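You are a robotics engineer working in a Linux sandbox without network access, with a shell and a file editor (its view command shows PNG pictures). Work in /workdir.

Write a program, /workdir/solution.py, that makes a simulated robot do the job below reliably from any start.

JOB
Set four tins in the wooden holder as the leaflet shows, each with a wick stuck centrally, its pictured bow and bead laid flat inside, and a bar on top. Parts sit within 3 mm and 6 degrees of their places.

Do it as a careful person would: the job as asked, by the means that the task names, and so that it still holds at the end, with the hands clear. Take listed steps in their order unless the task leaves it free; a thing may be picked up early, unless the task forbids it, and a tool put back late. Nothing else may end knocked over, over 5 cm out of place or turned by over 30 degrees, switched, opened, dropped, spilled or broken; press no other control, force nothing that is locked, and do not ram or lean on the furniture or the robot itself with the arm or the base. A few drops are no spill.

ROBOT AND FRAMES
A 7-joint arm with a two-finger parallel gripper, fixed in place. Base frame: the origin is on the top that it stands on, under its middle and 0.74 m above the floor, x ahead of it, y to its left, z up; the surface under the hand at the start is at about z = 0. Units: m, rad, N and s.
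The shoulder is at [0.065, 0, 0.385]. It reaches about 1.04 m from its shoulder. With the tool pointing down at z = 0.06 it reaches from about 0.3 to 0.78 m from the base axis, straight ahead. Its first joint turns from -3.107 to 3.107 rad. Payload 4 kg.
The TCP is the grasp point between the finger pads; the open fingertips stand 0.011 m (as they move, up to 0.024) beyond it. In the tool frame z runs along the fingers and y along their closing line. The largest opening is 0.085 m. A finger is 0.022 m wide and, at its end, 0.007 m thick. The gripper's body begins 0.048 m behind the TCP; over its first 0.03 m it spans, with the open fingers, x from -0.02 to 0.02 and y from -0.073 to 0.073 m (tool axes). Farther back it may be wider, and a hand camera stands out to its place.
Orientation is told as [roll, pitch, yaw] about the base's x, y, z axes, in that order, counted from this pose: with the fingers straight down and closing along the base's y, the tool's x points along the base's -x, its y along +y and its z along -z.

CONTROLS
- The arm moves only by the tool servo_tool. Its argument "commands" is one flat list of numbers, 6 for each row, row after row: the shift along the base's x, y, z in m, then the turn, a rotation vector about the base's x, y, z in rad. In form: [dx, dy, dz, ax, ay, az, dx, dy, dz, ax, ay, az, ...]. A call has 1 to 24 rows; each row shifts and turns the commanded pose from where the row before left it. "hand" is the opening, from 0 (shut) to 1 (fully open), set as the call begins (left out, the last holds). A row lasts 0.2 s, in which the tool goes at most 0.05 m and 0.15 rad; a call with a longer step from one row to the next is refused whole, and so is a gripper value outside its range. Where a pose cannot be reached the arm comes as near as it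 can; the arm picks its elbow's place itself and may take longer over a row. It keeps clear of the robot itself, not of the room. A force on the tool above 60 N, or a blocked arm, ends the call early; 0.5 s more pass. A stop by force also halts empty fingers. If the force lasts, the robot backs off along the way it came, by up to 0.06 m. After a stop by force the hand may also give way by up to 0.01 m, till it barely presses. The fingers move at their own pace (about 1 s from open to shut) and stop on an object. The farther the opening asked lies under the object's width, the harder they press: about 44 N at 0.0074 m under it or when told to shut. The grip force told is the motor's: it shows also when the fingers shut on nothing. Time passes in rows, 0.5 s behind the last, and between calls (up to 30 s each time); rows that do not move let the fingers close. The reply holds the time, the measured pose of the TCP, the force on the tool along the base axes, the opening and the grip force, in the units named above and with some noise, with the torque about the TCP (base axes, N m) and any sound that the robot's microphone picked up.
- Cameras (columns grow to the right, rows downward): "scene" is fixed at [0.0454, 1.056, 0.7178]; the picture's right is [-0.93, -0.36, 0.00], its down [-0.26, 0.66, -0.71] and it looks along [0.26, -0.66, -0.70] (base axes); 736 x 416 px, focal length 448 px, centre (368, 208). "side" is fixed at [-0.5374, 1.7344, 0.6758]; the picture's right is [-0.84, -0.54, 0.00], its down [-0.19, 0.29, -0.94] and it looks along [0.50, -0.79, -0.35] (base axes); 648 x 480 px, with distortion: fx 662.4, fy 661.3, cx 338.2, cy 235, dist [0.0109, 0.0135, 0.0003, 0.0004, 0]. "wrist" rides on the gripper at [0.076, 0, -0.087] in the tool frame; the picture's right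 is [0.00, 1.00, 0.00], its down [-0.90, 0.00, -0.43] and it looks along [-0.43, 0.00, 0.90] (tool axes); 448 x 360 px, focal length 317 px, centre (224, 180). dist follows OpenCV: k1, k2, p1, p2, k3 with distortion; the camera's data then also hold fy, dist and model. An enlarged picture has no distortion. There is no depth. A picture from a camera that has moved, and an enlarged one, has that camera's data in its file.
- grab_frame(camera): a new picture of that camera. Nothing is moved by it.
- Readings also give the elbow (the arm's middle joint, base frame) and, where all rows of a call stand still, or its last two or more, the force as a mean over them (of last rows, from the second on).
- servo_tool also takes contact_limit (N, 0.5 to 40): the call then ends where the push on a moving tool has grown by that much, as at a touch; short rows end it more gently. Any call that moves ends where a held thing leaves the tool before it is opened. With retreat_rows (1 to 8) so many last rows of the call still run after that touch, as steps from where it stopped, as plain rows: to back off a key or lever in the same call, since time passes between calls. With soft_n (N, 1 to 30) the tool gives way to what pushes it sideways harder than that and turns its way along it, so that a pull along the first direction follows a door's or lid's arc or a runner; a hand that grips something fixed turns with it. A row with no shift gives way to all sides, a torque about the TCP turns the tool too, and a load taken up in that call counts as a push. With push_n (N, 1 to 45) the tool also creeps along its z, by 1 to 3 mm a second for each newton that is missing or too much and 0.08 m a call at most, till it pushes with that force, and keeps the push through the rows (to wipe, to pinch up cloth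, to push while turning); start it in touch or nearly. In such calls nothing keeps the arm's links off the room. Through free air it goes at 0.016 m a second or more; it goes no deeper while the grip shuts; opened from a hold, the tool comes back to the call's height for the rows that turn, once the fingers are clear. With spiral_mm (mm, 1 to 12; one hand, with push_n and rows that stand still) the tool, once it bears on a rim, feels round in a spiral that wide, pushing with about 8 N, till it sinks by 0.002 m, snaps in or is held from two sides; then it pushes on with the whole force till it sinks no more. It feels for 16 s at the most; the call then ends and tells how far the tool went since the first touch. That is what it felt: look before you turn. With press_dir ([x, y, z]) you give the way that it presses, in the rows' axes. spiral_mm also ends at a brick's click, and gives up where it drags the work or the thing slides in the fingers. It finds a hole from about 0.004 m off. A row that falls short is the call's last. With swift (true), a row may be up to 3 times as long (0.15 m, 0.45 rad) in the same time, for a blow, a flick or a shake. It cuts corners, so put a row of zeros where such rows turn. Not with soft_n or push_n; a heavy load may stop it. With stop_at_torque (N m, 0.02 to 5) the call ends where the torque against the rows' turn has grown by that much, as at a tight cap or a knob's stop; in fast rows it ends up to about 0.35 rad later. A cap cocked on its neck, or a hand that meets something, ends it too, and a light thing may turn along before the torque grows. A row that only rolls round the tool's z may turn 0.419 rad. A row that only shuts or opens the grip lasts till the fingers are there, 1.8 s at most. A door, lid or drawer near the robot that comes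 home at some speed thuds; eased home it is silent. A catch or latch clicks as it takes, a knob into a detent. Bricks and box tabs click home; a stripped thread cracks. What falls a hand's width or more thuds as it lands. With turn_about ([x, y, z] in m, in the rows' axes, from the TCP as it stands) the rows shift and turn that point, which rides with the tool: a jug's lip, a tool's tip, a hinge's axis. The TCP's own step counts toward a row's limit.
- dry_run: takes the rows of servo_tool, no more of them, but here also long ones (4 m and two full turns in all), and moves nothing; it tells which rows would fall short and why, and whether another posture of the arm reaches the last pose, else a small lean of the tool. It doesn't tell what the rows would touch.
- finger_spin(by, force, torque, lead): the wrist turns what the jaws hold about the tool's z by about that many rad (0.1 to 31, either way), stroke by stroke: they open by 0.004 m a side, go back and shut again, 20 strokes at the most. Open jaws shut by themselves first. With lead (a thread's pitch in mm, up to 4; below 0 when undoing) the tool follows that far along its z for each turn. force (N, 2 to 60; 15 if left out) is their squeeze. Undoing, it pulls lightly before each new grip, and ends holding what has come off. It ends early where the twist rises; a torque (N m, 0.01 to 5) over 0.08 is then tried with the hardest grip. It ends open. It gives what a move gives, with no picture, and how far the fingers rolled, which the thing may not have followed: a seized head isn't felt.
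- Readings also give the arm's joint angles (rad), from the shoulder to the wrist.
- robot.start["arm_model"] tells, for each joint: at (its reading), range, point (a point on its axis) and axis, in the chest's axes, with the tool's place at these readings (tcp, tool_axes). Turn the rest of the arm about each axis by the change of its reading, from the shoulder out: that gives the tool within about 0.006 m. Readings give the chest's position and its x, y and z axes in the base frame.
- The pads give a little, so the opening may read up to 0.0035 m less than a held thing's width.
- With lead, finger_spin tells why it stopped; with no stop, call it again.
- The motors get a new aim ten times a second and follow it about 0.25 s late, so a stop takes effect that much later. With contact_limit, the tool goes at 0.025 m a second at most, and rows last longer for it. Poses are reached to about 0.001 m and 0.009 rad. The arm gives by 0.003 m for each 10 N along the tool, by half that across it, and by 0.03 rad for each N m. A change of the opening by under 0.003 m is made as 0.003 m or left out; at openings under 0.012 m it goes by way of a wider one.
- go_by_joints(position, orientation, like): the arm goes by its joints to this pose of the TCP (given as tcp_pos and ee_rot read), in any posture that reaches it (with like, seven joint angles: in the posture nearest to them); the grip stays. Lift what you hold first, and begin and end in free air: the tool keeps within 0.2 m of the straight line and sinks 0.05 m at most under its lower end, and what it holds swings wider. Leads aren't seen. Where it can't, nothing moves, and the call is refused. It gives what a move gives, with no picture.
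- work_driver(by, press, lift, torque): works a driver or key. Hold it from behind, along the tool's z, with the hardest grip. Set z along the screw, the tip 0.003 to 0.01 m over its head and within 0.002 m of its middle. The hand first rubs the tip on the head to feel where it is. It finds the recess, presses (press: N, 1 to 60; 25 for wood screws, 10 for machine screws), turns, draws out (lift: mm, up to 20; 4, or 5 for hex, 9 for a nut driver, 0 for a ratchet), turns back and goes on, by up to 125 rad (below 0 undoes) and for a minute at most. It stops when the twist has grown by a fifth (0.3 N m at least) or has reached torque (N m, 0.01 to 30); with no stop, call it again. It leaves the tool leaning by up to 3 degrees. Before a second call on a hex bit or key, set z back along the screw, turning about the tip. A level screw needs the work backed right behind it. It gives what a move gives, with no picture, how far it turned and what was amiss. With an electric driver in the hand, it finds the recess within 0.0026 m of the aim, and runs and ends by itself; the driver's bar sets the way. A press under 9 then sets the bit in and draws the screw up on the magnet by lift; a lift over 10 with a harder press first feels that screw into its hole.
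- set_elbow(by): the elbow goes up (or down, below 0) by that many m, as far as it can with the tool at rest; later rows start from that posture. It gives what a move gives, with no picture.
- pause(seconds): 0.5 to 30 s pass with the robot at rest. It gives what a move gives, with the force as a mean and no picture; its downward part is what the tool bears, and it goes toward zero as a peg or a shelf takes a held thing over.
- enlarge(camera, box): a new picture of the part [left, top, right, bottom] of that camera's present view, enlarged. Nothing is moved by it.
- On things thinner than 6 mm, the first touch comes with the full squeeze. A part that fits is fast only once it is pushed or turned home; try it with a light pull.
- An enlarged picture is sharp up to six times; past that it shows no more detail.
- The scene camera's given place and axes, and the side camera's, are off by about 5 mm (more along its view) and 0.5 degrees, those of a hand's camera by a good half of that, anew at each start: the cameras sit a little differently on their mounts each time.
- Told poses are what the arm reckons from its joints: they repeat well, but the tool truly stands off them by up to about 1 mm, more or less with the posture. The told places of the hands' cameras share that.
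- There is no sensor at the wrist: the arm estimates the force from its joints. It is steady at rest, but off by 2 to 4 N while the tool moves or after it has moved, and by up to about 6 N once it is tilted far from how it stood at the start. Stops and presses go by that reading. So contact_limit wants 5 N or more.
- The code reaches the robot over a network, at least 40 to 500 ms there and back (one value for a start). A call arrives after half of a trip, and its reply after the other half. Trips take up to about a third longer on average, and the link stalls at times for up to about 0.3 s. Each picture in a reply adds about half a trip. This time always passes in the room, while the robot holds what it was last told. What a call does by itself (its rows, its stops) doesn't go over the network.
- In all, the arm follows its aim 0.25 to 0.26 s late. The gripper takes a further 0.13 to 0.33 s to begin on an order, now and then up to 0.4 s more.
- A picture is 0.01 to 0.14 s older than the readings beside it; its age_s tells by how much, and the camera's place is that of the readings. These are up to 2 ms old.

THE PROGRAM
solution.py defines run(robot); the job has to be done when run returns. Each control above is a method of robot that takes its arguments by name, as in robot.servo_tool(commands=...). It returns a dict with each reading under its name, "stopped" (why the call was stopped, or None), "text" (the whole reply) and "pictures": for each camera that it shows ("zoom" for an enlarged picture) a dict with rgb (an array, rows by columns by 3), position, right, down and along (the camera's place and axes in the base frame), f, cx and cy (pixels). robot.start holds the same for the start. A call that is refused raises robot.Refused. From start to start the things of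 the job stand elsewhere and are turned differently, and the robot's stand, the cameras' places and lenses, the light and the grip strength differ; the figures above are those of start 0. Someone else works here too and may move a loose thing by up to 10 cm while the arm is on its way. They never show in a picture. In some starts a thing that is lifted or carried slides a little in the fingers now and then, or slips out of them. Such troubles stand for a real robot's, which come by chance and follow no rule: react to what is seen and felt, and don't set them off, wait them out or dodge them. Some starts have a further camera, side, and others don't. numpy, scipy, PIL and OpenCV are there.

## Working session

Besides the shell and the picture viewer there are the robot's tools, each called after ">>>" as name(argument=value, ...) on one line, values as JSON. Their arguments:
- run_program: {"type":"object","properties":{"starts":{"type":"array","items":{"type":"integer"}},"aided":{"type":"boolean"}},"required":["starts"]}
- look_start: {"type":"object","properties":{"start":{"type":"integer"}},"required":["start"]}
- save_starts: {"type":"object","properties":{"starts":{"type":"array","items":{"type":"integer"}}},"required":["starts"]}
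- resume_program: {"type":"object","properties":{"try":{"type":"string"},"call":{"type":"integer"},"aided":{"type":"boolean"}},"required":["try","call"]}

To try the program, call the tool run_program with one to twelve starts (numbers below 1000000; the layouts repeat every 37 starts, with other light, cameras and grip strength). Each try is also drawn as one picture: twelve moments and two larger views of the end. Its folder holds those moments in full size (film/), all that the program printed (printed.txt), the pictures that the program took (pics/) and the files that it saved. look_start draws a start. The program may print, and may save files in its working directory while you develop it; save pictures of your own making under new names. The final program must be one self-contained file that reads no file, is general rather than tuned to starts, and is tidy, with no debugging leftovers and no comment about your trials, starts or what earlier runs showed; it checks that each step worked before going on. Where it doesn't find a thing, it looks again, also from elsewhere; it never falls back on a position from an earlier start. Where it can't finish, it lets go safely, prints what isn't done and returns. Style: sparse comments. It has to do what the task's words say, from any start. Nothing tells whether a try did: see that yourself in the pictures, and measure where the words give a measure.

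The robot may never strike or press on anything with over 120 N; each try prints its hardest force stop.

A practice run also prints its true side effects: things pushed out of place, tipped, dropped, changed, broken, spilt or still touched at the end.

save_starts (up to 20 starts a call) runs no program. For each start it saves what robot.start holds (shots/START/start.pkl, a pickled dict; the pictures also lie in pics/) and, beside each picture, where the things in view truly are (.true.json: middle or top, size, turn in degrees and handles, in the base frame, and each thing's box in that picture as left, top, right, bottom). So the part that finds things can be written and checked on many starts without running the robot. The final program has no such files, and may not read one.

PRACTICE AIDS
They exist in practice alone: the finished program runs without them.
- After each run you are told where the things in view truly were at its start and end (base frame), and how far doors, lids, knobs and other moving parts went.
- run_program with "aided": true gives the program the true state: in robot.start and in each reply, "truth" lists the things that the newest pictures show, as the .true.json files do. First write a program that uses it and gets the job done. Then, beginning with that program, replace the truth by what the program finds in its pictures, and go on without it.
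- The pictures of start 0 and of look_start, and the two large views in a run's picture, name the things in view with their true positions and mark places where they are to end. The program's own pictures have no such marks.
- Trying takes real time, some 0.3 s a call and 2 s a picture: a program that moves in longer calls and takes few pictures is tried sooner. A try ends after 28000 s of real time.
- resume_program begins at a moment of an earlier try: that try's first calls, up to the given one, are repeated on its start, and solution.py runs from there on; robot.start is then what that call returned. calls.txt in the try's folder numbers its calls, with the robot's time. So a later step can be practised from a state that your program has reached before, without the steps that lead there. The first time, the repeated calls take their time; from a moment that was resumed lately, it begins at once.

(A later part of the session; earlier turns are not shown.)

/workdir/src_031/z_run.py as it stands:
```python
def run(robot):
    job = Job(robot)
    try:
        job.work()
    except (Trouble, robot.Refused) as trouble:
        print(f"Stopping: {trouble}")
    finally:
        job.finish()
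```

```bash
cd /workdir; cat src/g_job.py | head -430
```

```text
# ---------------------------------------------------------------- the job

# The places along the holder's x, from the middle of a pocket. A bow lies flat only when it is clear of the
# wick's tab, so the wick and the bow each give way by a part of what is allowed.
PLACE = {"tin": 0.0, "wick": 0.0, "bow": 0.00935, "bead": -0.0126, "bar": 0.0}
WICK_OUT, BOW_DROP, BOW_OUTMOST, BOW_CLEAR, BEAD_CLEAR = -0.0018, 0.0104, 0.0117, 0.0132, 0.0117
BAR_SEAT = TIN_H - 0.002
GOOD_FIT = {"tin": 0.55, "wick": 0.45, "bow": 0.55, "bead": 0.55, "bar": 0.4}


class Slid(Trouble):
    """The part is still held, but no longer as it was taken."""


class Gone(Trouble):
    """A part that was put in its place is not to be seen there."""

    def __init__(self, part):
        super().__init__(f"the {part.kind} is not in its place")
        self.part = part


class Job:
    def __init__(self, robot):
        self.robot, self.arm = robot, Arm(robot)
        self.mount = np.zeros(7)
        self.world = None
        self.done = {kind: [None] * 4 for kind in ("tin", "wick", "bow", "bead", "bar")}
        self.play = np.zeros((4, 3))  # how far each tin stands off the middle of its pocket
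        self.held = self.grip = None
        self.ghosts, self.surveys, self.patience = [], 0, 6
        self.fetched, self.unchecked, self.setbacks = {}, set(), Counter()

    # ---- looking

    def picture(self):
        return View(self.robot.grab_frame(camera="wrist")["pictures"]["wrist"], self.arm.gap).mounted(self.mount)

    def enlarged(self, box):
        return self.robot.enlarge(camera="wrist", box=[int(round(x)) for x in box])["pictures"]["zoom"]

    def sharp_picture(self):
        h, w = self.robot.start["pictures"]["wrist"]["rgb"].shape[:2]
        tiles = [[self.enlarged([x, y, x + w / 2, y + h / 2]) for x in (0, w / 2)] for y in (0, h / 2)]
        return View(stitch(tiles), self.arm.gap).mounted(self.mount)

    def close_up(self, point, half):
        lens = self.robot.start["pictures"]["wrist"]
        size = np.array(lens["rgb"].shape[1::-1], float)
        d = CAMERA_AXES @ (self.arm.pose.into(point) - CAMERA_AT) - self.mount[:3]
        reach = size / 2 * np.clip(2 * lens["f"] * half / d[2] / size[1], 1 / 6, 1)
        middle = np.clip([lens["cx"], lens["cy"]] + lens["f"] * d[:2] / d[2], reach, size - reach)
        return View(self.enlarged([*(middle - reach), *(middle + reach)]), self.arm.gap).mounted(self.mount)

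    def refit(self, part, views, **options):
        if part.kind == "wick":
            return fit_wick(views, part, **options)
        if part.kind in ("bow", "bead"):
            return fit_trinket(views, part, self.world.palette, self.world.of("wick"), **options)
        return (fit_tin if part.kind == "tin" else fit_bar)(views, part, **options)

    def look_at(self, part, **options):
        """The part as the hand's camera shows it from where the hand is."""
        view = self.close_up(part.middle, {"tin": 0.038, "wick": 0.034, "bar": 0.046}.get(part.kind, 0.02))
        if self.held and self.held.kind != part.kind:
            view.hide(hull_points(self.in_hand()))
        if part.kind == "wick":
            options = {"lift": 0.0003, "held": self.held is not None, **options}
        return self.refit(part, [view], **options)

    def go_look(self, point, slants, unlike=()):
        """Takes the camera to the handiest place over a point; gives the level part of its line of sight."""
        clearance, options = self.world.obstacles(), []
        for (rank, slant), side in itertools.product(enumerate(np.radians(slants)), all_round()):
            pose, way = camera_pose(point, 0.205, side, slant), np.sin(slant) * unit(side)
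            if within_reach(pose):
                likeness = sum(3 * ramp(np.linalg.norm(way - other), 0.55, 0.1) for other in unlike)
                options.append((strain(pose) + 0.15 * abs(pose.twist - self.arm.twist) + 0.2 * rank + likeness, pose, way))
        for _, pose, way in sorted(options, key=lambda option: option[0]):
            if clearance(pose, self.arm.gap) > 0.012:
                self.travel(pose)
                return way
        raise Trouble("there is no place to look from")

    def look_round(self, point, half, count=2):
        """Close-ups of a place from several sides."""
        views, ways = [], []
        for _ in range(count):
            ways.append(self.go_look(point, (-25, 25, -15, 15, 0), ways))
            views.append(self.close_up(point, half))
        return views

    def inspect(self, k):
        """Looks straight down at pocket k and measures what is in it against its label."""
        holder, tin, label = self.world.holder, self.done["tin"][k], self.world.holder.out(LABELS[k], HOLDER_TOP)
        self.arm.open_to(FULL_GAP)
        self.go_look(self.world.pocket(k) - 0.003 * unit(holder.yaw) * bool(self.done["bow"][k]), (0, -8, 8))
        view = self.close_up(label, 0.036)
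        pixel = find_label(view, holder, k)
        if pixel is None:
            raise Trouble("a label is not where it was")
        off, view = view.ray_to(pixel, HOLDER_TOP) - label, self.close_up(tin.middle, 0.034)
        for kind in ("bar", "tin", "wick", "bow", "bead"):
            part, covered = self.done[kind][k] or self.stray(kind, k), self.done["bar"][k] is not None
            if not part or (covered and kind == "wick"):
                continue
            seen = self.measure(replace(part, foot=part.foot + off), self.close_up(part.middle, 0.05) if kind == "bar" else view, tin)
            if seen.score < GOOD_FIT[kind]:
                if part.placed and not (covered and kind in ("bow", "bead")):
                    raise Gone(part)
                part.flat = False
                continue
            if not part.placed:
                self.world.parts = [p for p in self.world.parts if p.kind != kind or apart(p.foot, seen.foot) > 0.012] + [part]
                part.placed, self.done[kind][k] = True, part
            shift = at_height(seen.foot - off - part.foot, 0.0)
            for rider in [p for p in self.contents(k) if p.kind != "bar"] if part is tin else [part]:
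                rider.foot = rider.foot + shift
            part.yaw, part.score, part.flat = seen.yaw, seen.score, seen.flat
            if kind == "bar":
                view.hide(hull_points(seen))
        self.play[k] = tin.foot - self.world.pocket(k)

    def stray(self, kind, k):
        """A part that was lost sight of on its way to or from pocket k, as it would lie there."""
        part = self.fetched.get((kind, k))
        if not part or part in self.world.parts or kind == "wick" or not self.done["wick"][k]:
            return None
        return replace(part, foot=self.aim(kind, k), yaw=self.world.holder.yaw + np.pi / 2 * (kind == "bar"), placed=False)

    def measure(self, part, view, tin):
        """A part of a pocket, from above; a bow or a bead is searched for all over the tin."""
        if part.kind == "wick":
            return fit_tip(view, part)
        seen = self.refit(part, [view])
        if seen.score < 0.75 and part.kind in ("bow", "bead"):
            seen = max(seen, self.refit(spot_in_tin(view, tin, part, self.world.palette), [view]), key=lambda fit: fit.score)
        return replace(seen, flat=part.kind != "bead" or sees_through(view, seen))

    def overview(self, holder):
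        """Pictures of the bench round the holder from well above everything; each call takes others."""
        arm, views = self.arm, []
        arm.open_to(FULL_GAP)
        self.check(arm.shift(max(0.0, 0.31 - arm.pose.p[2]) * UP, 0.04))
        stand = np.vstack([shell(*STAND, 0.02), shell(*POLE, 0.02)])
        frame = Frame(holder.origin, holder.yaw + 0.3 * np.sin(2.0 * self.surveys))
        for row, y in enumerate((-0.32, -0.16, 0.0, 0.16, 0.31)):
            for x in (0.19, 0.0, -0.19)[::1 - 2 * (row % 2)]:
                options = []
                for side, slant in itertools.product(all_round(), np.radians([0, 10, -10, 20, -20, 30, -30])):
                    pose = camera_pose(frame.out([x, y]), 0.41 / np.cos(slant), side, slant)
                    pose = pose.moved(max(0.0, 0.285 - lowest(pose, body_boxes(arm.gap) + finger_boxes(arm.gap))) * UP)
                    over_bench = min(apart(pose.wrist + SHOULDER, p) for p in np.linspace(SHOULDER, holder.origin, 5)) < 0.3
                    if within_reach(pose) and over_bench and apart(pose.p, holder.origin) < 0.42:
                        habit = 0.15 * abs(pose.twist - 0.8 * np.sin(2.5 * self.surveys)) + 0.1 * abs(pose.twist - arm.twist)
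                        options.append((4 * abs(slant) + habit, pose))
                for _, pose in sorted(options, key=lambda option: option[0]):
                    path = sweep(arm.pose, arm.twist, pose)
                    if all(box_gap(p.into(stand), body_boxes(arm.gap)) > 0.03 for p in path[len(path) // 3:]):
                        arm.follow(path)
                        arm.raise_elbow()
                        arm.rest(1)
                        views.append(self.sharp_picture())
                        break
        self.surveys += 1
        return views

    def find_the_holder(self):
        arm, picture = self.arm, self.robot.start["pictures"]["scene"]
        for swing in (0.4, -0.8, 0.0):
            holder, score = find_holder(View(picture), SHOULDER, 0.8, 0.004, np.radians(np.arange(0, 360, 4)))
            if score > 0.72:
                return holder
            self.check(arm.shift(max(0.0, 0.33 - arm.pose.p[2]) * UP, 0.04))
            aside = carried(arm.pose, Part("", SHOULDER), SHOULDER, swing)
            self.check(arm.follow(line(arm.pose, aside)))
            picture = self.robot.grab_frame(camera="scene")["pictures"]["scene"]
        raise Trouble("the holder was not found")

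    def get_bearings(self):
        """Finds the holder, calibrates the hand's camera on its labels and maps the bench."""
        holder = self.find_the_holder()
        views = self.overview(holder)
        matches = [find_holder(view, holder.origin, 0.04, 0.0015, holder.yaw + np.radians(quarter + np.arange(-6, 6.1, 1.5)))
                   for view in showing(views, holder.origin)[:3] for quarter in (0, 90, 180, 270)]
        holder = max(matches, key=lambda match: match[1])[0]
        self.apply(*calibrate(views, holder), views)
        self.world = World(views, self.holder)
        near, clearance = [], self.world.obstacles()
        for twist, slant, distance, aside in ((0, 0, 0.27, 0), (1.3, -0.35, 0.3, 0.03), (2.4, -0.05, 0.25, 0),
                                              (1.2, 0.1, 0.36, -0.09), (0, -0.45, 0.3, 0), (-1.2, 0.1, 0.33, 0.09),
                                              (-2.4, -0.27, 0.28, 0), (-1.4, 0, 0.24, 0)):
            side = heading(holder.origin - SHOULDER) + twist
            pose = camera_pose(Frame(holder.origin, side).out([-0.02, aside], HOLDER_TOP), distance, side, slant)
            if within_reach(pose) and clearance(pose, FULL_GAP) > 0.02:
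                self.travel(pose)
                near.append(self.picture())
        self.apply(*calibrate(views + near, self.holder), views)
        self.world.holder = self.holder
        self.world.map(views)
        self.take_stock(views)

    def apply(self, mount, holder, views):
        self.mount, self.holder, self.arm.level = mount, holder, mount[6]
        self.arm.note(self.arm.reply)
        for view in views:
            view.mounted(mount)

    def look_again(self):
        views = self.overview(self.world.holder)
        self.world.map(views)
        self.take_stock(views)

    def take_stock(self, views):
        """Lists anew all the parts that are not in their places."""
        world, untouched = self.world, [bead for bead in self.world.of("bead") if bead.flat]
        world.parts = [part for part in world.parts if part.placed]
        area, palette = world.area, world.palette

        def fitted(spots):
            spots = [replace(p, foot=at_height(p.foot, world.floor(p.foot))) for p in spots if not world.cluttered(p.foot)]
            return [self.refit(p, showing(views, p.foot + 0.01 * UP)[:4]) for p in spots[:150]]

        def grounded(wick):
            floor = world.floor(wick.foot)
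            flat = abs(wick.foot[2] - floor) < 0.0025 and wick.axis[2] > np.cos(0.05)
            return replace(wick, foot=at_height(wick.foot, floor)) if flat else wick

        def keep(found, most=4):
            for part in sorted(found, key=lambda part: -part.score):
                others = world.of(part.kind)
                known = any(apart(part.middle, other.middle) < 0.009 for other in others + self.ghosts)
                if part.score > GOOD_FIT[part.kind] and len(others) < most and not known:
                    world.parts.append(part)

        keep(fitted(spot_tins(views, area, palette)))
        keep(fitted(spot_bars(views, area, palette, world.holder)))
        if len(world.of("wick")) < 4:
            keep([grounded(wick) for wick in fitted(spot_standing_wicks(views, area, palette)) if wick.score > 0.55])
        if len(world.of("wick")) < 4:
            keep([fit_lying_wick(showing(views, wick.middle)[:4], wick)
                  for wick in spot_lying_wicks(views, area, palette) if not world.cluttered(wick.middle)])
        keep(fitted(spot_trinkets(views, area, palette, world.holder)), most=12)
        for bead in world.of("bead", placed=False) if self.surveys > 1 else ():
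            bead.flat = any(apart(bead.foot, other.foot) < 0.002 for other in untouched)

    # ---- moving

    def check(self, stopped):
        if stopped:
            raise Trouble(f"the arm was stopped: {stopped}")

    def load(self):
        if self.held is None:
            return []
        local = self.grip.pose.into(np.vstack([body_points(self.held), self.held.foot]))
        return [(local.min(0), local.max(0))]

    def fly(self, goal):
        """Goes to a pose no higher than the things on the way demand."""
        arm, load, clearance = self.arm, self.load(), self.world.obstacles([self.held], berth=0.008)
        for height in np.arange(min(arm.pose.p[2], goal.p[2], 0.33), 0.34, 0.012):
            up, over = arm.pose.above(height), goal.above(height)
            if all(clearance(pose, arm.gap, load) > 0.007 and lowest(pose, finger_boxes(arm.gap) + load) > 0.012
                   for steps in (1, 3) for pose in sweep(up, arm.twist, over, steps)):
                break
        self.check(arm.follow(line(arm.pose, up) + [up] + sweep(up, arm.twist, over) + [over] + line(over, goal)))
        arm.raise_elbow()

    def travel(self, goal):
        arm, bearing = self.arm, heading(self.world.holder.origin - SHOULDER)
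        for _ in range(3):
            if arm.flipped:
                self.fly(Pose(at_height(SHOULDER + 0.37 * unit(bearing), 0.2), tool_axes(bearing + np.clip(arm.twist, -2.5, 2.5))))
                self.check(arm.unflip())
            self.fly(goal)
            if arm.at(goal, 0.06, 0.3) and not arm.at(goal, 0.002, 0.015):
                self.check(arm.follow(line(arm.pose, goal)))
            if arm.at(goal, 0.005, 0.05) and not arm.flipped:
                break
        if not arm.at(goal, 0.005, 0.05):
            raise Trouble("the arm did not reach its pose")

    def approach(self, goal, way, last=0.008):
        """Goes along `way` to `last` before a pose and lines up with it there."""
        before = goal.moved(-last * way)
        self.check(self.arm.follow(line(self.arm.pose, before, 0.015)))
        self.check(self.arm.settle(before))

    def close_in(self, goal):
        """Goes down beside a pose and then sideways into it, to be exact along the holder's x."""
        arm, way = self.arm, -unit(self.world.holder.yaw)
        self.check(arm.shift(at_height(goal.p - 0.0016 * way - arm.pose.p, 0.0)))
        self.approach(goal.moved(-0.0016 * way), -UP, 0.0)
        self.check(arm.glide(goal, way))

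    def feel(self, by):
        """Goes on gently; tells whether that ended at a touch. A true touch stops the hand twice, or holds it back."""
        arm, way = self.arm, by / np.linalg.norm(by)
        goal, touch = arm.pose.p + by, None
        while arm.shift(by, 0.003, contact_limit=5):
            if self.held and not self.holding():
                raise Trouble(f"the {self.held.kind} slipped out")
            left = (goal - arm.pose.p) @ way
            if left < 0.0015 or (touch is not None and touch - left < 0.001):
                return True
            by, touch = left * way, left
        left = (goal - arm.pose.p) @ way
        if left > 0.0016:
            self.check(arm.shift(-left * way))
        return left > 0.0016

    def holding(self):
        return abs(self.arm.gap - self.grip.width) < (0.0012 if self.grip.width < 0.01 else 0.0022)

    # ---- taking

    def aim(self, kind, k):
        """Where a part is to go in pocket k: halfway between what the pocket and what the tin ask for."""
        if kind == "tin":
            return self.world.pocket(k)
        tin = self.done["tin"][k]
        frame, floor = Frame(tin.foot - self.play[k] / 2, self.world.holder.yaw), tin.foot[2] + TIN_FLOOR
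        if kind == "wick":
            return frame.out([WICK_OUT, 0], floor)
        x, y = frame.into(self.done["wick"][k].foot)
        if kind == "bar":
            return frame.out([0.8 * x, y], tin.foot[2] + BAR_SEAT)
        if kind == "bead":
            return frame.out([min(x - BEAD_CLEAR, -0.012), frame.into(tin.foot)[1]], floor)
        return frame.out([min(x + BOW_CLEAR, BOW_OUTMOST), y / 2], floor)

    def places(self, part, grip, k):
        """How the part may end in pocket k, as (foot, yaw)."""
        yaws = {"tin": all_round(), "bow": [0.0], "bar": [np.pi / 2, -np.pi / 2],
                "wick": part.yaw - heading(grip.pose.axes[:, 0]) + np.array([np.pi / 2, -np.pi / 2]),
                "bead": [part.yaw - heading(grip.pose.p - part.foot)]}[part.kind]
        return [(self.aim(part.kind, k), self.world.holder.yaw + yaw) for yaw in yaws]

    def best_pose(self, part, grip, places, skip=()):
        """The easiest of the poses that bring the part to one of the places, with its cost and place."""
        clearance, best = self.world.obstacles([part, *skip]), (np.inf, None, None)
        poses = [(carried(grip.pose, part, *place), place) for place in places]
        for pose, place in sorted(poses, key=lambda option: strain(option[0])):
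            if strain(pose) < best[0] and within_reach(pose) and within_reach(pose.moved(0.06 * UP)):
                rises = (0.012, 0.03) if part.kind != "tin" and self.world.on_holder(place[0]) else (0, 0.025)
                cost = strain(pose) + risk(min(clearance(pose.moved(rise * UP), grip.wide) for rise in rises))
                best = min(best, (cost, pose, place), key=lambda option: option[0])
        return best

    def sight(self, k):
        """Looks at the tin of pocket k from where the hand is; what is in the tin goes with it."""
        tin = self.done["tin"][k]
        before = tin.foot
        self.update(tin, self.look_at(tin))
        for part in self.contents(k)[1:]:
            part.foot = part.foot + tin.foot - before
        return tin

    def contents(self, k):
        return [parts[k] for parts in self.done.values() if parts[k]]

    def plan(self, parts, k):
        """The part and grip that promise the safest way to pocket k; with k None, to anywhere."""
        options = [(grip.cost + strain(grip.pose) + (0 if grip.direct else 2), part, grip)
                   for part in parts for grip in GRIPS[part.kind](part, self.world)
                   if within_reach(grip.pose) and within_reach(grip.hover)]
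        clearances, rated = {part: self.world.obstacles([part]) for part in parts}, []
        for cost, part, grip in sorted(options, key=lambda option: option[0]):
            if len(rated) >= 4 and cost > sorted(option[0] for option in rated)[3]:
                break
            lifted = 0.004 * (part.lying and not grip.rights)
            cost += risk(min(clearances[part](grip.pose.backed(back), grip.wide) for back in (lifted, 0.02, 0.04, 0.065)))
            if grip.direct and k is not None:
                placing = self.best_pose(part, grip, self.places(part, grip, k), self.contents(k))[0]
                grip.direct = placing < 4
                cost += placing if grip.direct else 2
            rated.append((cost, part, grip))
        for cost, part, grip in sorted(rated, key=lambda option: option[0])[:12]:
            if cost < 14 and self.arm.can_follow(sweep(self.arm.pose, self.arm.twist, grip.hover)[::2] + [grip.hover, grip.pose]):
                return part, grip
        raise Trouble(f"there is no way to take a {parts[0].kind}")

    def update(self, part, seen):
        if seen.score < GOOD_FIT[part.kind]:
            raise Trouble(f"a {part.kind} is not where it was")
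        part.foot, part.yaw, part.axis, part.score = seen.foot, seen.yaw, seen.axis, seen.score

    def study(self, wick):
        """Makes sure of a lying wick from near by."""
        seen = fit_lying_wick(self.look_round(wick.middle, 0.06), wick)
        if seen.score < GOOD_FIT["wick"]:
            self.ghosts.append(wick)
        self.update(wick, seen)

    def take(self, parts, k):
        arm = self.arm
        part, grip = self.plan(parts, k)
        if part.lying:
            self.study(part)
            part, grip = self.plan([part], k)
        for _ in range(3):
            arm.open_to(grip.wide)
            self.travel(grip.hover)
            planned = replace(part)
            self.update(part, self.look_at(part))
            grip.pose = carried(grip.pose, planned, at_height(part.foot, planned.foot[2]), part.yaw)
            if apart(part.foot, planned.foot) < 0.003 and abs(wrap(part.yaw - planned.yaw)) < 0.12:
                break
            part, grip = self.plan([part], k)
        else:
            raise Trouble(f"a {part.kind} does not hold still")
        way = grip.pose.axes[:, 2]
        self.approach(grip.pose, way, {"tin": 0.02, "wick": 0.012 if part.lying else 0.026}.get(part.kind, 0.014))
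        touched = self.feel(grip.pose.p - arm.pose.p)
        if part.lying and grip.pose.into(part.middle)[2] > 0 and not touched and lowest(grip.pose, finger_boxes(0.0023)) < self.world.floor(part.middle) + 0.001:
            touched = self.feel(-0.002 * UP)
        if touched and arm.pose.p[2] - grip.pose.p[2] > 0.003:
            arm.shift(-0.05 * way)
            raise Trouble(f"something is in the way of a {part.kind}")
        self.check(arm.shift(0.0005 * UP) if touched else arm.settle(grip.pose))
        arm.open_to(grip.squeeze)
        arm.rest(2)
        self.held, self.grip = part, grip
        if not self.holding():
            self.let_go()
            raise Trouble(f"the grip on a {part.kind} failed")
        grip.pose = arm.pose
        self.check(arm.shift(0.012 * UP, 0.006))
        self.check(arm.shift(-0.03 * way, 0.015))
```

```bash
cd /workdir; cat src/g_job.py | tail -n +431; cat src/z_run.py
```

```text
        if not self.holding():
            raise Trouble(f"the {part.kind} slipped out")

    def in_hand(self):
        """Where the held part would be if it had stayed as it was taken."""
        part, spin = self.held, self.arm.pose.axes @ self.grip.pose.axes.T
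        return replace(part, foot=self.arm.pose.out(self.grip.pose.into(part.foot)), axis=spin @ part.axis,
                       yaw=heading(spin @ unit(part.yaw)))

    def line_up(self, foot, yaw=None):
        """Looks at the held part; gives the pose that brings it to its place."""
        expected = self.in_hand()
        seen = self.look_at(expected)
        if not self.holding():
            raise Trouble(f"the {seen.kind} slipped out")
        slack = 0.002 if seen.kind in ("bow", "bead") else 0.004
        if seen.score < 0.8 * GOOD_FIT[seen.kind] or apart(seen.foot, expected.foot) > slack:
            raise Slid(f"the {seen.kind} has slid in the fingers")
        return carried(self.arm.pose, replace(seen, foot=at_height(seen.foot, expected.foot[2])), foot,
                       seen.yaw if yaw is None else yaw)

    def release(self, by):
        """Opens the fingers by so much, and by more if they stay on the part."""
        arm, before = self.arm, self.arm.gap
        self.held = None
        for extra in (0.0, 0.0015, 0.003):
            arm.open_to(before + by + extra)
            arm.rest(1)
            if arm.gap > min(before + 0.002, FULL_GAP - 0.001):
                break

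    def let_go(self, by=None):
        self.release(by or max(self.grip.wide - self.grip.width, 0.005))
        self.check(self.arm.shift(-0.065 * self.arm.pose.axes[:, 2], 0.012))

    # ---- putting down

    def free_spots(self, part):
        """Bare places on the bench with room all round, the handiest first."""
        world = self.world
        spots = world.holder.out(lattice((-0.3, -0.3), (0.3, 0.3), 0.02))
        taken = np.vstack([world.fixtures, world.furniture] + [body_points(p) for p in world.parts if p is not part])
        room = cKDTree(taken[:, :2]).query(spots[:, :2])[0] - (0.03 if part.kind in ("tin", "bar") or part.lying else 0.01)
        out = np.linalg.norm((spots - SHOULDER)[:, :2], axis=1)
        costs = (4 * ramp(room, 0.07 if part.lying else 0.045, 0.01) + 10 * np.maximum(abs(out - 0.47) - 0.1, 0)
                 + 2 * np.linalg.norm(spots - part.foot, axis=1) + np.linalg.norm(spots - world.holder.origin, axis=1))
        return [spots[k] for k in np.argsort(costs) if room[k] > 0.012 and not world.cluttered(spots[k])
                and world.floor(spots[k]) == 0]

    def park(self):
        """Sets the held part down on the bench, where it can be taken in a better grip."""
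        arm, part, grip = self.arm, self.held, self.grip
        goal, height = part, 0.0
        if grip.rights:
            spin = Rotation.align_vectors([UP], [part.axis])[0].as_matrix()
            grip = replace(grip, pose=Pose(part.foot + spin @ (grip.pose.p - part.foot), spin @ grip.pose.axes))
            goal = replace(part, axis=UP.copy())
        elif part.lying:
            height = max(TAB_R, part.foot[2] - lowest(grip.pose, finger_boxes(grip.width)))
        best = (np.inf, None, None)
        for rank, spot in enumerate(self.free_spots(part)[:40:3]):
            places = [(at_height(spot - goal.lying * WICK_H / 2 * unit(a), height + 0.0007), a) for a in all_round(12)]
            if goal.lying or part.kind in ("bow", "bar"):
                places = [place for place in places if self.handy(replace(goal, foot=place[0], yaw=place[1]))]
            cost, pose, place = self.best_pose(goal, grip, places, [part])
            best = min(best, (cost + 0.05 * rank, pose, place), key=lambda option: option[0])
            if best[0] < 0.3 + 0.05 * rank:
                break
        if best[0] > 4:
            raise Trouble(f"there is no room to set a {part.kind} down")
        _, pose, (foot, yaw) = best
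        self.travel(pose.moved(0.025 * UP))
        self.approach(pose, -UP, 0.01)
        self.feel(pose.p - (0.003 if part.kind == "bead" else 0) * UP - arm.pose.p)
        part.flat = part.kind != "bead"
        if goal.lying:
            part.foot, part.yaw, part.axis = at_height(foot, TAB_R), yaw, np.cos(0.12) * unit(yaw) - np.sin(0.12) * UP
        else:
            part.foot, part.yaw, part.axis = at_height(foot, 0.0), yaw, UP.copy()
        self.let_go()

    def handy(self, part):
        """Whether a part that lay so could be taken in the grip that it needs next."""
        if part.lying:
            part = replace(part, foot=at_height(part.foot, TAB_R), axis=np.cos(0.12) * unit(part.yaw) - np.sin(0.12) * UP)
        clearance = self.world.obstacles([self.held])
        return any((grip.direct or grip.rights) and within_reach(grip.pose) and within_reach(grip.hover)
                   and strain(grip.pose) < 0.3 and min(clearance(p, grip.wide) for p in (grip.pose, grip.hover)) > 0.005
                   for grip in GRIPS[part.kind](part, self.world))

    def carry_over(self, k, rise):
        """Brings the held part above its place in pocket k; gives that place."""
        _, pose, place = self.best_pose(self.held, self.grip, self.places(self.held, self.grip, k), self.contents(k))
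        if pose is None:
            raise Slid(f"the {self.held.kind} cannot reach its place in this grip")
        self.travel(pose.moved(rise * UP))
        return place

    def touch_down(self, k):
        """Sets the held wick on the tin's floor until it is seen to stand in its place there."""
        arm = self.arm
        self.sight(k)
        goal = self.line_up(self.aim("wick", k))
        for attempt in range(5):
            self.close_in(goal.moved(0.003 * UP))
            if not self.feel(-0.009 * UP) or abs(arm.pose.p[2] - goal.p[2]) > 0.005:
                raise Slid("the wick does not meet the tin's floor where it should")
            self.sight(k)
            aim = self.aim("wick", k)
            seen = self.look_at(replace(self.in_hand(), foot=at_height(self.in_hand().foot, aim[2])))
            if seen.score < 0.36:
                raise Slid("the wick has slid in the fingers")
            if inside(Frame(aim, self.world.holder.yaw).into(seen.foot), np.array([0.0004, 0.0009]) * (1 + attempt / 3)):
                break
            goal = arm.pose.moved(at_height(aim - seen.foot, 0.0))
            if attempt < 4:
                self.check(arm.shift(0.002 * UP))
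        return at_height(seen.foot, aim[2])

    def put_tin(self, k):
        arm = self.arm
        foot, _ = self.carry_over(k, 0.02)
        goal = self.line_up(foot)
        self.approach(goal, -UP, 0.011)
        self.feel(goal.p - 0.002 * UP - arm.pose.p)
        if arm.pose.p[2] > goal.p[2] + 0.003:
            raise Slid("the tin does not go into its pocket")
        self.let_go(0.01)
        return foot, 0.0

    def put_wick(self, k):
        self.carry_over(k, 0.035)
        for attempt in range(4):
            try:
                foot = self.touch_down(k)
            except Trouble:
                foot = at_height(self.in_hand().foot, self.aim("wick", k)[2])
                if not self.holding() or not self.lifts_tin(k):
                    raise
                break
            self.check(self.arm.shift(-(0.0015 + 0.0004 * attempt) * UP, 0.001))
            self.arm.rest(12)
            if self.lifts_tin(k):
                break
        else:
            raise Slid("the wick does not stick")
        self.let_go(0.012)
        return foot, 0.0

    def lifts_tin(self, k):
        """Lifts the held wick a little; if the tin comes up with it, sets that down again."""
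        arm, tin, low = self.arm, self.done["tin"][k], self.arm.pose
        self.check(arm.shift(0.011 * UP, 0.002))
        view, merits = [self.close_up(tin.middle, 0.042)], []
        for by in (arm.pose.p - low.p, 0.0):
            seen = fit_rim(view, replace(tin, foot=tin.foot + by), (0.002, 0.001))
            merits.append(seen.score - apart(seen.foot, tin.foot + by) / 0.005)
        if merits[0] > merits[1]:
            self.check(arm.shift(low.p + 0.0012 * UP - arm.pose.p, 0.002))
        return merits[0] > merits[1]

    def put_bow(self, k):
        """The fingers straddle the wick and drop the bow from as low as they fit into the tin."""
        arm = self.arm
        _, yaw = self.carry_over(k, 0.064)
        tin = self.sight(k)
        foot = Frame(tin.foot, yaw).out([BOW_DROP, 0], tin.foot[2] + TIN_FLOOR)
        goal = self.line_up(foot + 0.0095 * UP, yaw)
        self.approach(goal, -UP, 0.056)
        self.approach(goal, -UP, 0.018)
        if self.feel(goal.p - arm.pose.p) and arm.pose.p[2] > goal.p[2] + 0.004:
            raise Slid("the bow does not go into the tin")
        for _ in range(3):
            self.release(0.003)
            arm.open_to(0.016)
            if arm.gap < 0.019:
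                break
        self.check(arm.shift(0.065 * UP, 0.012))
        return foot, yaw

    def put_bead(self, k):
        """The fingers stay just above the bow. With the tin's wall close behind them, they open by the least they can."""
        arm = self.arm
        self.carry_over(k, 0.064)
        self.sight(k)
        foot = self.aim("bead", k)
        self.close_in(self.line_up(foot + 0.0034 * UP))
        if not self.holding():
            raise Trouble("the bead slipped out")
        self.release(0.004)
        self.check(arm.shift(0.012 * UP + 0.001 * unit(self.world.holder.yaw), 0.003))
        self.check(arm.shift(0.058 * UP, 0.012))
        return foot, 0.0

    def put_bar(self, k):
        """The least push on the tin would set its bead rolling, so the bar is let go just above the rim."""
        arm, wick = self.arm, self.done["wick"][k]
        _, yaw = self.carry_over(k, 0.042)
        self.sight(k)
        foot = self.aim("bar", k)
        goal = self.line_up(foot + 0.0022 * UP, yaw)
        self.close_in(goal.moved((wick.foot[2] + WICK_H + 0.001 - foot[2]) * UP))
        if self.feel((goal.p[2] - arm.pose.p[2]) * UP) and arm.pose.p[2] > goal.p[2] + 0.003:
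            self.check(arm.shift(0.035 * UP))
            raise Slid("the bar does not go over the wick")
        self.let_go(0.004)
        return foot, yaw

    # ---- checking and correcting

    def twist_off(self, part):
        """How far a part is turned from its place."""
        yaw = part.yaw - self.world.holder.yaw
        return {"bow": wrap(yaw), "bar": wrap(2 * yaw - np.pi) / 2}.get(part.kind, 0.0)

    def misfit(self, part, k):
        """The share of what is allowed that a part is off its place, by the pocket or by the tin."""
        if not part.flat:
            return np.inf
        place = self.done["tin"][k].foot + PLACE[part.kind] * unit(self.world.holder.yaw)
        off = max(apart(part.foot, place), apart(part.foot, place - self.play[k]))
        return max(np.hypot(off, 0.0013 * (part.kind == "bow")) / 0.003, abs(self.twist_off(part)) / np.radians(6))

    def bow_lies_well(self, k, strict):
        bow, wick = self.done["bow"][k], self.done["wick"][k]
        clear = apart(bow.foot, wick.foot) > min(BOW_CLEAR, apart(self.aim("bow", k), wick.foot)) - 0.00025
        return clear and self.misfit(bow, k) < (0.9 if strict else 0.97) and abs(self.twist_off(bow)) < np.radians(3.5 if strict else 4.5)

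    def drag(self, k):
        """Presses the fingertips on the bow, astride the wick, and draws it toward its place."""
        arm, bow, wick = self.arm, self.done["bow"][k], self.done["wick"][k]
        shift = at_height(self.aim("bow", k) - bow.foot, 0.0)
        way = shift / np.linalg.norm(shift)
        slips_off_tab = 0.0005 * (apart(bow.foot, wick.foot) < 0.0122 and shift @ way > 0.0012)
        shift, spin = way * min(0.004, shift @ way - slips_off_tab), np.clip(-self.twist_off(bow), -0.25, 0.25)
        along = heading(bow.foot + shift / 2 - wick.foot) - spin / 2
        spot = bow.foot + 0.0055 * unit(along) + (BOW_H - 0.0002) * UP
        poses = [pad_on(spot, tool_axes(along + flip), 0.0105, edge) for flip, edge in ((0, PAD_HALF), (np.pi, -PAD_HALF))]
        start = min(poses, key=lambda pose: strain(pose) + 0.05 * abs(pose.twist - arm.twist) + 9 * (not within_reach(pose)))
        arm.open_to(0.0105)
        self.travel(start.moved(0.056 * UP))
        self.approach(start.moved(-0.001 * way), -UP, 0.004)
        self.check(arm.shift(0.0007 * way))
        if self.feel(-0.008 * UP):
            goal = carried(arm.pose, bow, bow.foot + shift, bow.yaw + spin)
            self.check(arm.shift(-0.0009 * UP))
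            halfway = Pose(at_height(goal.p - 0.5 * shift, arm.pose.p[2]), goal.axes)
            if abs(spin) > 0.02 or shift @ way > 0.002:
                self.check(arm.follow(line(arm.pose, halfway, 0.001)))
            self.check(arm.glide(goal, way))
            bow.foot, bow.yaw = bow.foot + shift, bow.yaw + spin
        self.check(arm.shift(0.06 * UP, 0.016))

    def roll(self, bead, by):
        """Rolls a bead along under the shut fingertips; tells whether there was room for that."""
        arm, top, clearance = self.arm, bead.foot + BEAD_H * UP, self.world.obstacles([bead])
        starts = [pad_on(top - by / 2, tool_axes(heading(by) + flip), 0.0) for flip in (0, np.pi)]
        starts = [pose for pose in starts if all(within_reach(p) and clearance(p, 0.0) > 0.003 for p in (pose, pose.moved(2 * by)))]
        if not starts or self.world.floor(bead.foot + by + 0.008 * normal(by)) != bead.foot[2]:
            return False
        start = min(starts, key=lambda pose: strain(pose) + 0.05 * abs(pose.twist - arm.twist))
        arm.open_to(0.0)
        self.travel(start.moved(0.02 * UP))
        self.approach(start, -UP, 0.004)
        self.feel(-0.008 * UP)
        self.check(arm.shift(-0.0006 * UP))
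        self.check(arm.shift(2 * by, 0.002))
        self.check(arm.shift(0.003 * UP, 0.001))
        self.check(arm.shift(0.03 * UP))
        bead.foot = bead.foot + by
        return True

    def stand_up(self, bead):
        """Rolls a bead until its hole is upright; tells whether there was room for that."""
        top = UP
        for _ in range(10):
            self.arm.open_to(FULL_GAP)
            views = self.look_round(bead.middle, 0.02, 3)
            self.update(bead, self.refit(bead, views))
            bore = fit_bore([(view, self.refit(bead, [view]).middle) for view in views])
            if bore[2] > 0.98:
                bead.flat = True
                return True
            top = -bore if bore[2] >= 0 and bore @ top < 0 else bore
            way, angle = -unit(heading(top)), min(np.arccos(top[2]), np.pi / 2)
            if not self.roll(bead, way * angle * (BEAD_R - 0.0002)):
                return False
            top = turn(angle * np.cross(UP, way)) @ top
        raise Trouble("a bead does not come upright")

    def withdraw(self, k, *kinds):
        """Counts these parts of pocket k as loose again."""
        for kind in kinds:
            if self.done[kind][k]:
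                self.done[kind][k].placed, self.done[kind][k] = False, None

    def confirm(self, k):
        """Measures what is in pocket k. A bow is drawn into its place; a bead or a bar that is amiss is done anew."""
        self.inspect(k)
        bow, bead, bar = (self.done[kind][k] for kind in ("bow", "bead", "bar"))
        if any(part and self.misfit(part, k) > most for part, most in ((bow, 1.0), (bead, 0.97), (bar, 0.95))):
            self.withdraw(k, "bar" if bar else "bead")
        for attempt in range(8):
            if not bow or bead or bar or self.bow_lies_well(k, attempt < 3):
                break
            self.drag(k)
            self.inspect(k)

    # ---- the steps

    def loose(self, kind, k):
        parts = self.world.of(kind, placed=False)
        if kind in ("bow", "bead"):
            inks = self.world.palette.inks[kind]

            def unlike(part, ink):
                return np.linalg.norm((part.tone - ink)[1:])

            parts = [part for part in parts if unlike(part, inks[k]) < min(0.45, 0.1 + min(unlike(part, ink) for ink in inks))]
        return parts

    def in_the_way(self, k):
        """The uppermost loose part in pocket k, or in or on its tin."""
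        margin = -0.004 if self.done["tin"][k] else 0.005
        parts = [part for part in self.world.parts if not part.placed and part.kind != "tin"
                 and np.linalg.norm((body_points(part) - self.world.pocket(k))[:, :2], axis=1).min() < TIN_R + margin]
        return sorted(parts, key=lambda part: -part.foot[2])[:1]

    def unload(self):
        """Puts down what is still held and gets the hand clear; tells whether a part was set down in good order."""
        arm = self.arm
        if self.held and self.holding():
            try:
                self.check(arm.shift(0.02 * UP))
                self.park()
                return True
            except Trouble:
                arm.shift(-max(0.0, lowest(arm.pose, finger_boxes(arm.gap) + self.load())) * UP, 0.004, contact_limit=5)
                arm.open_to(arm.gap + 0.004)
        self.held = None
        arm.shift(0.04 * UP)
        return False

    def put(self, kind, k):
        """Fetches a part for pocket k; tells whether it went there, or only to where it is handier."""
        blocking = self.in_the_way(k)
        parts = blocking or self.loose(kind, k)
        if not parts:
            raise Trouble(f"no {kind} was found")
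        ready = not blocking and (parts[0].flat or self.stand_up(parts[0]))
        self.take(parts[:1] if kind == "bead" else parts, k if ready else None)
        part = self.held
        if part.kind == kind:
            self.fetched[kind, k] = part
        if not ready or not self.grip.direct:
            self.park()
            if blocking and self.done["tin"][k]:
                self.unchecked.add(k)
            return False
        part.foot, part.yaw = getattr(self, "put_" + kind)(k)
        part.axis, part.placed, self.done[kind][k] = UP.copy(), True, part
        return True

    def step(self, kind, k):
        """Puts a part in its place, unless it is there, and checks its pocket."""
        try:
            if self.done[kind][k] or self.put(kind, k):
                self.unchecked.add(k)
                self.confirm(k)
                self.unchecked.discard(k)
        except Trouble as trouble:
            print(f"{kind} {k + 1}: {trouble}")
            self.setbacks[kind, k] += 1
            if self.setbacks[kind, k] >= self.patience:
                raise Trouble(f"{kind} {k + 1} could not be put in") from trouble
            if isinstance(trouble, Gone):
                self.withdraw(k, *list(self.done)[list(self.done).index(trouble.part.kind):])
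            if self.done["tin"][k]:
                self.unchecked.add(k)
            if not self.unload():
                self.look_again()

    def work(self):
        """Goes by the leaflet's order, and looks into each tin once more at the end."""
        tries, reviewed = Counter(), False
        while True:
            tasks = [(kind, k) for k in sorted(self.unchecked) for kind in list(self.done)[::-1] if self.done[kind][k]]
            tasks += [(kind, k) for kind, k in itertools.product(self.done, range(4)) if not self.done[kind][k]]
            if not tasks and reviewed:
                return
            if not tasks:
                self.unchecked, reviewed = set(range(4)), True
                continue
            tries[tasks[0]] += 1
            if tries[tasks[0]] > 20:
                raise Trouble(f"{tasks[0][0]} {tasks[0][1] + 1} does not come right")
            self.step(*tasks[0])

    def finish(self):
        self.unload()
        self.arm.shift(max(0.0, 0.2 - self.arm.pose.p[2]) * UP, 0.03)
        undone = [f"{kind} {k + 1}" for kind, parts in self.done.items() for k, part in enumerate(parts)
                  if not part or self.misfit(part, k) > 1]
        print("Not done: " + ", ".join(undone) if undone else "All four tins are ready.")


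def run(robot):
    job = Job(robot)
    try:
        job.get_bearings()
        job.work()
    except (Trouble, robot.Refused) as trouble:
        print(f"Stopping: {trouble}")
    finally:
        job.finish()
```

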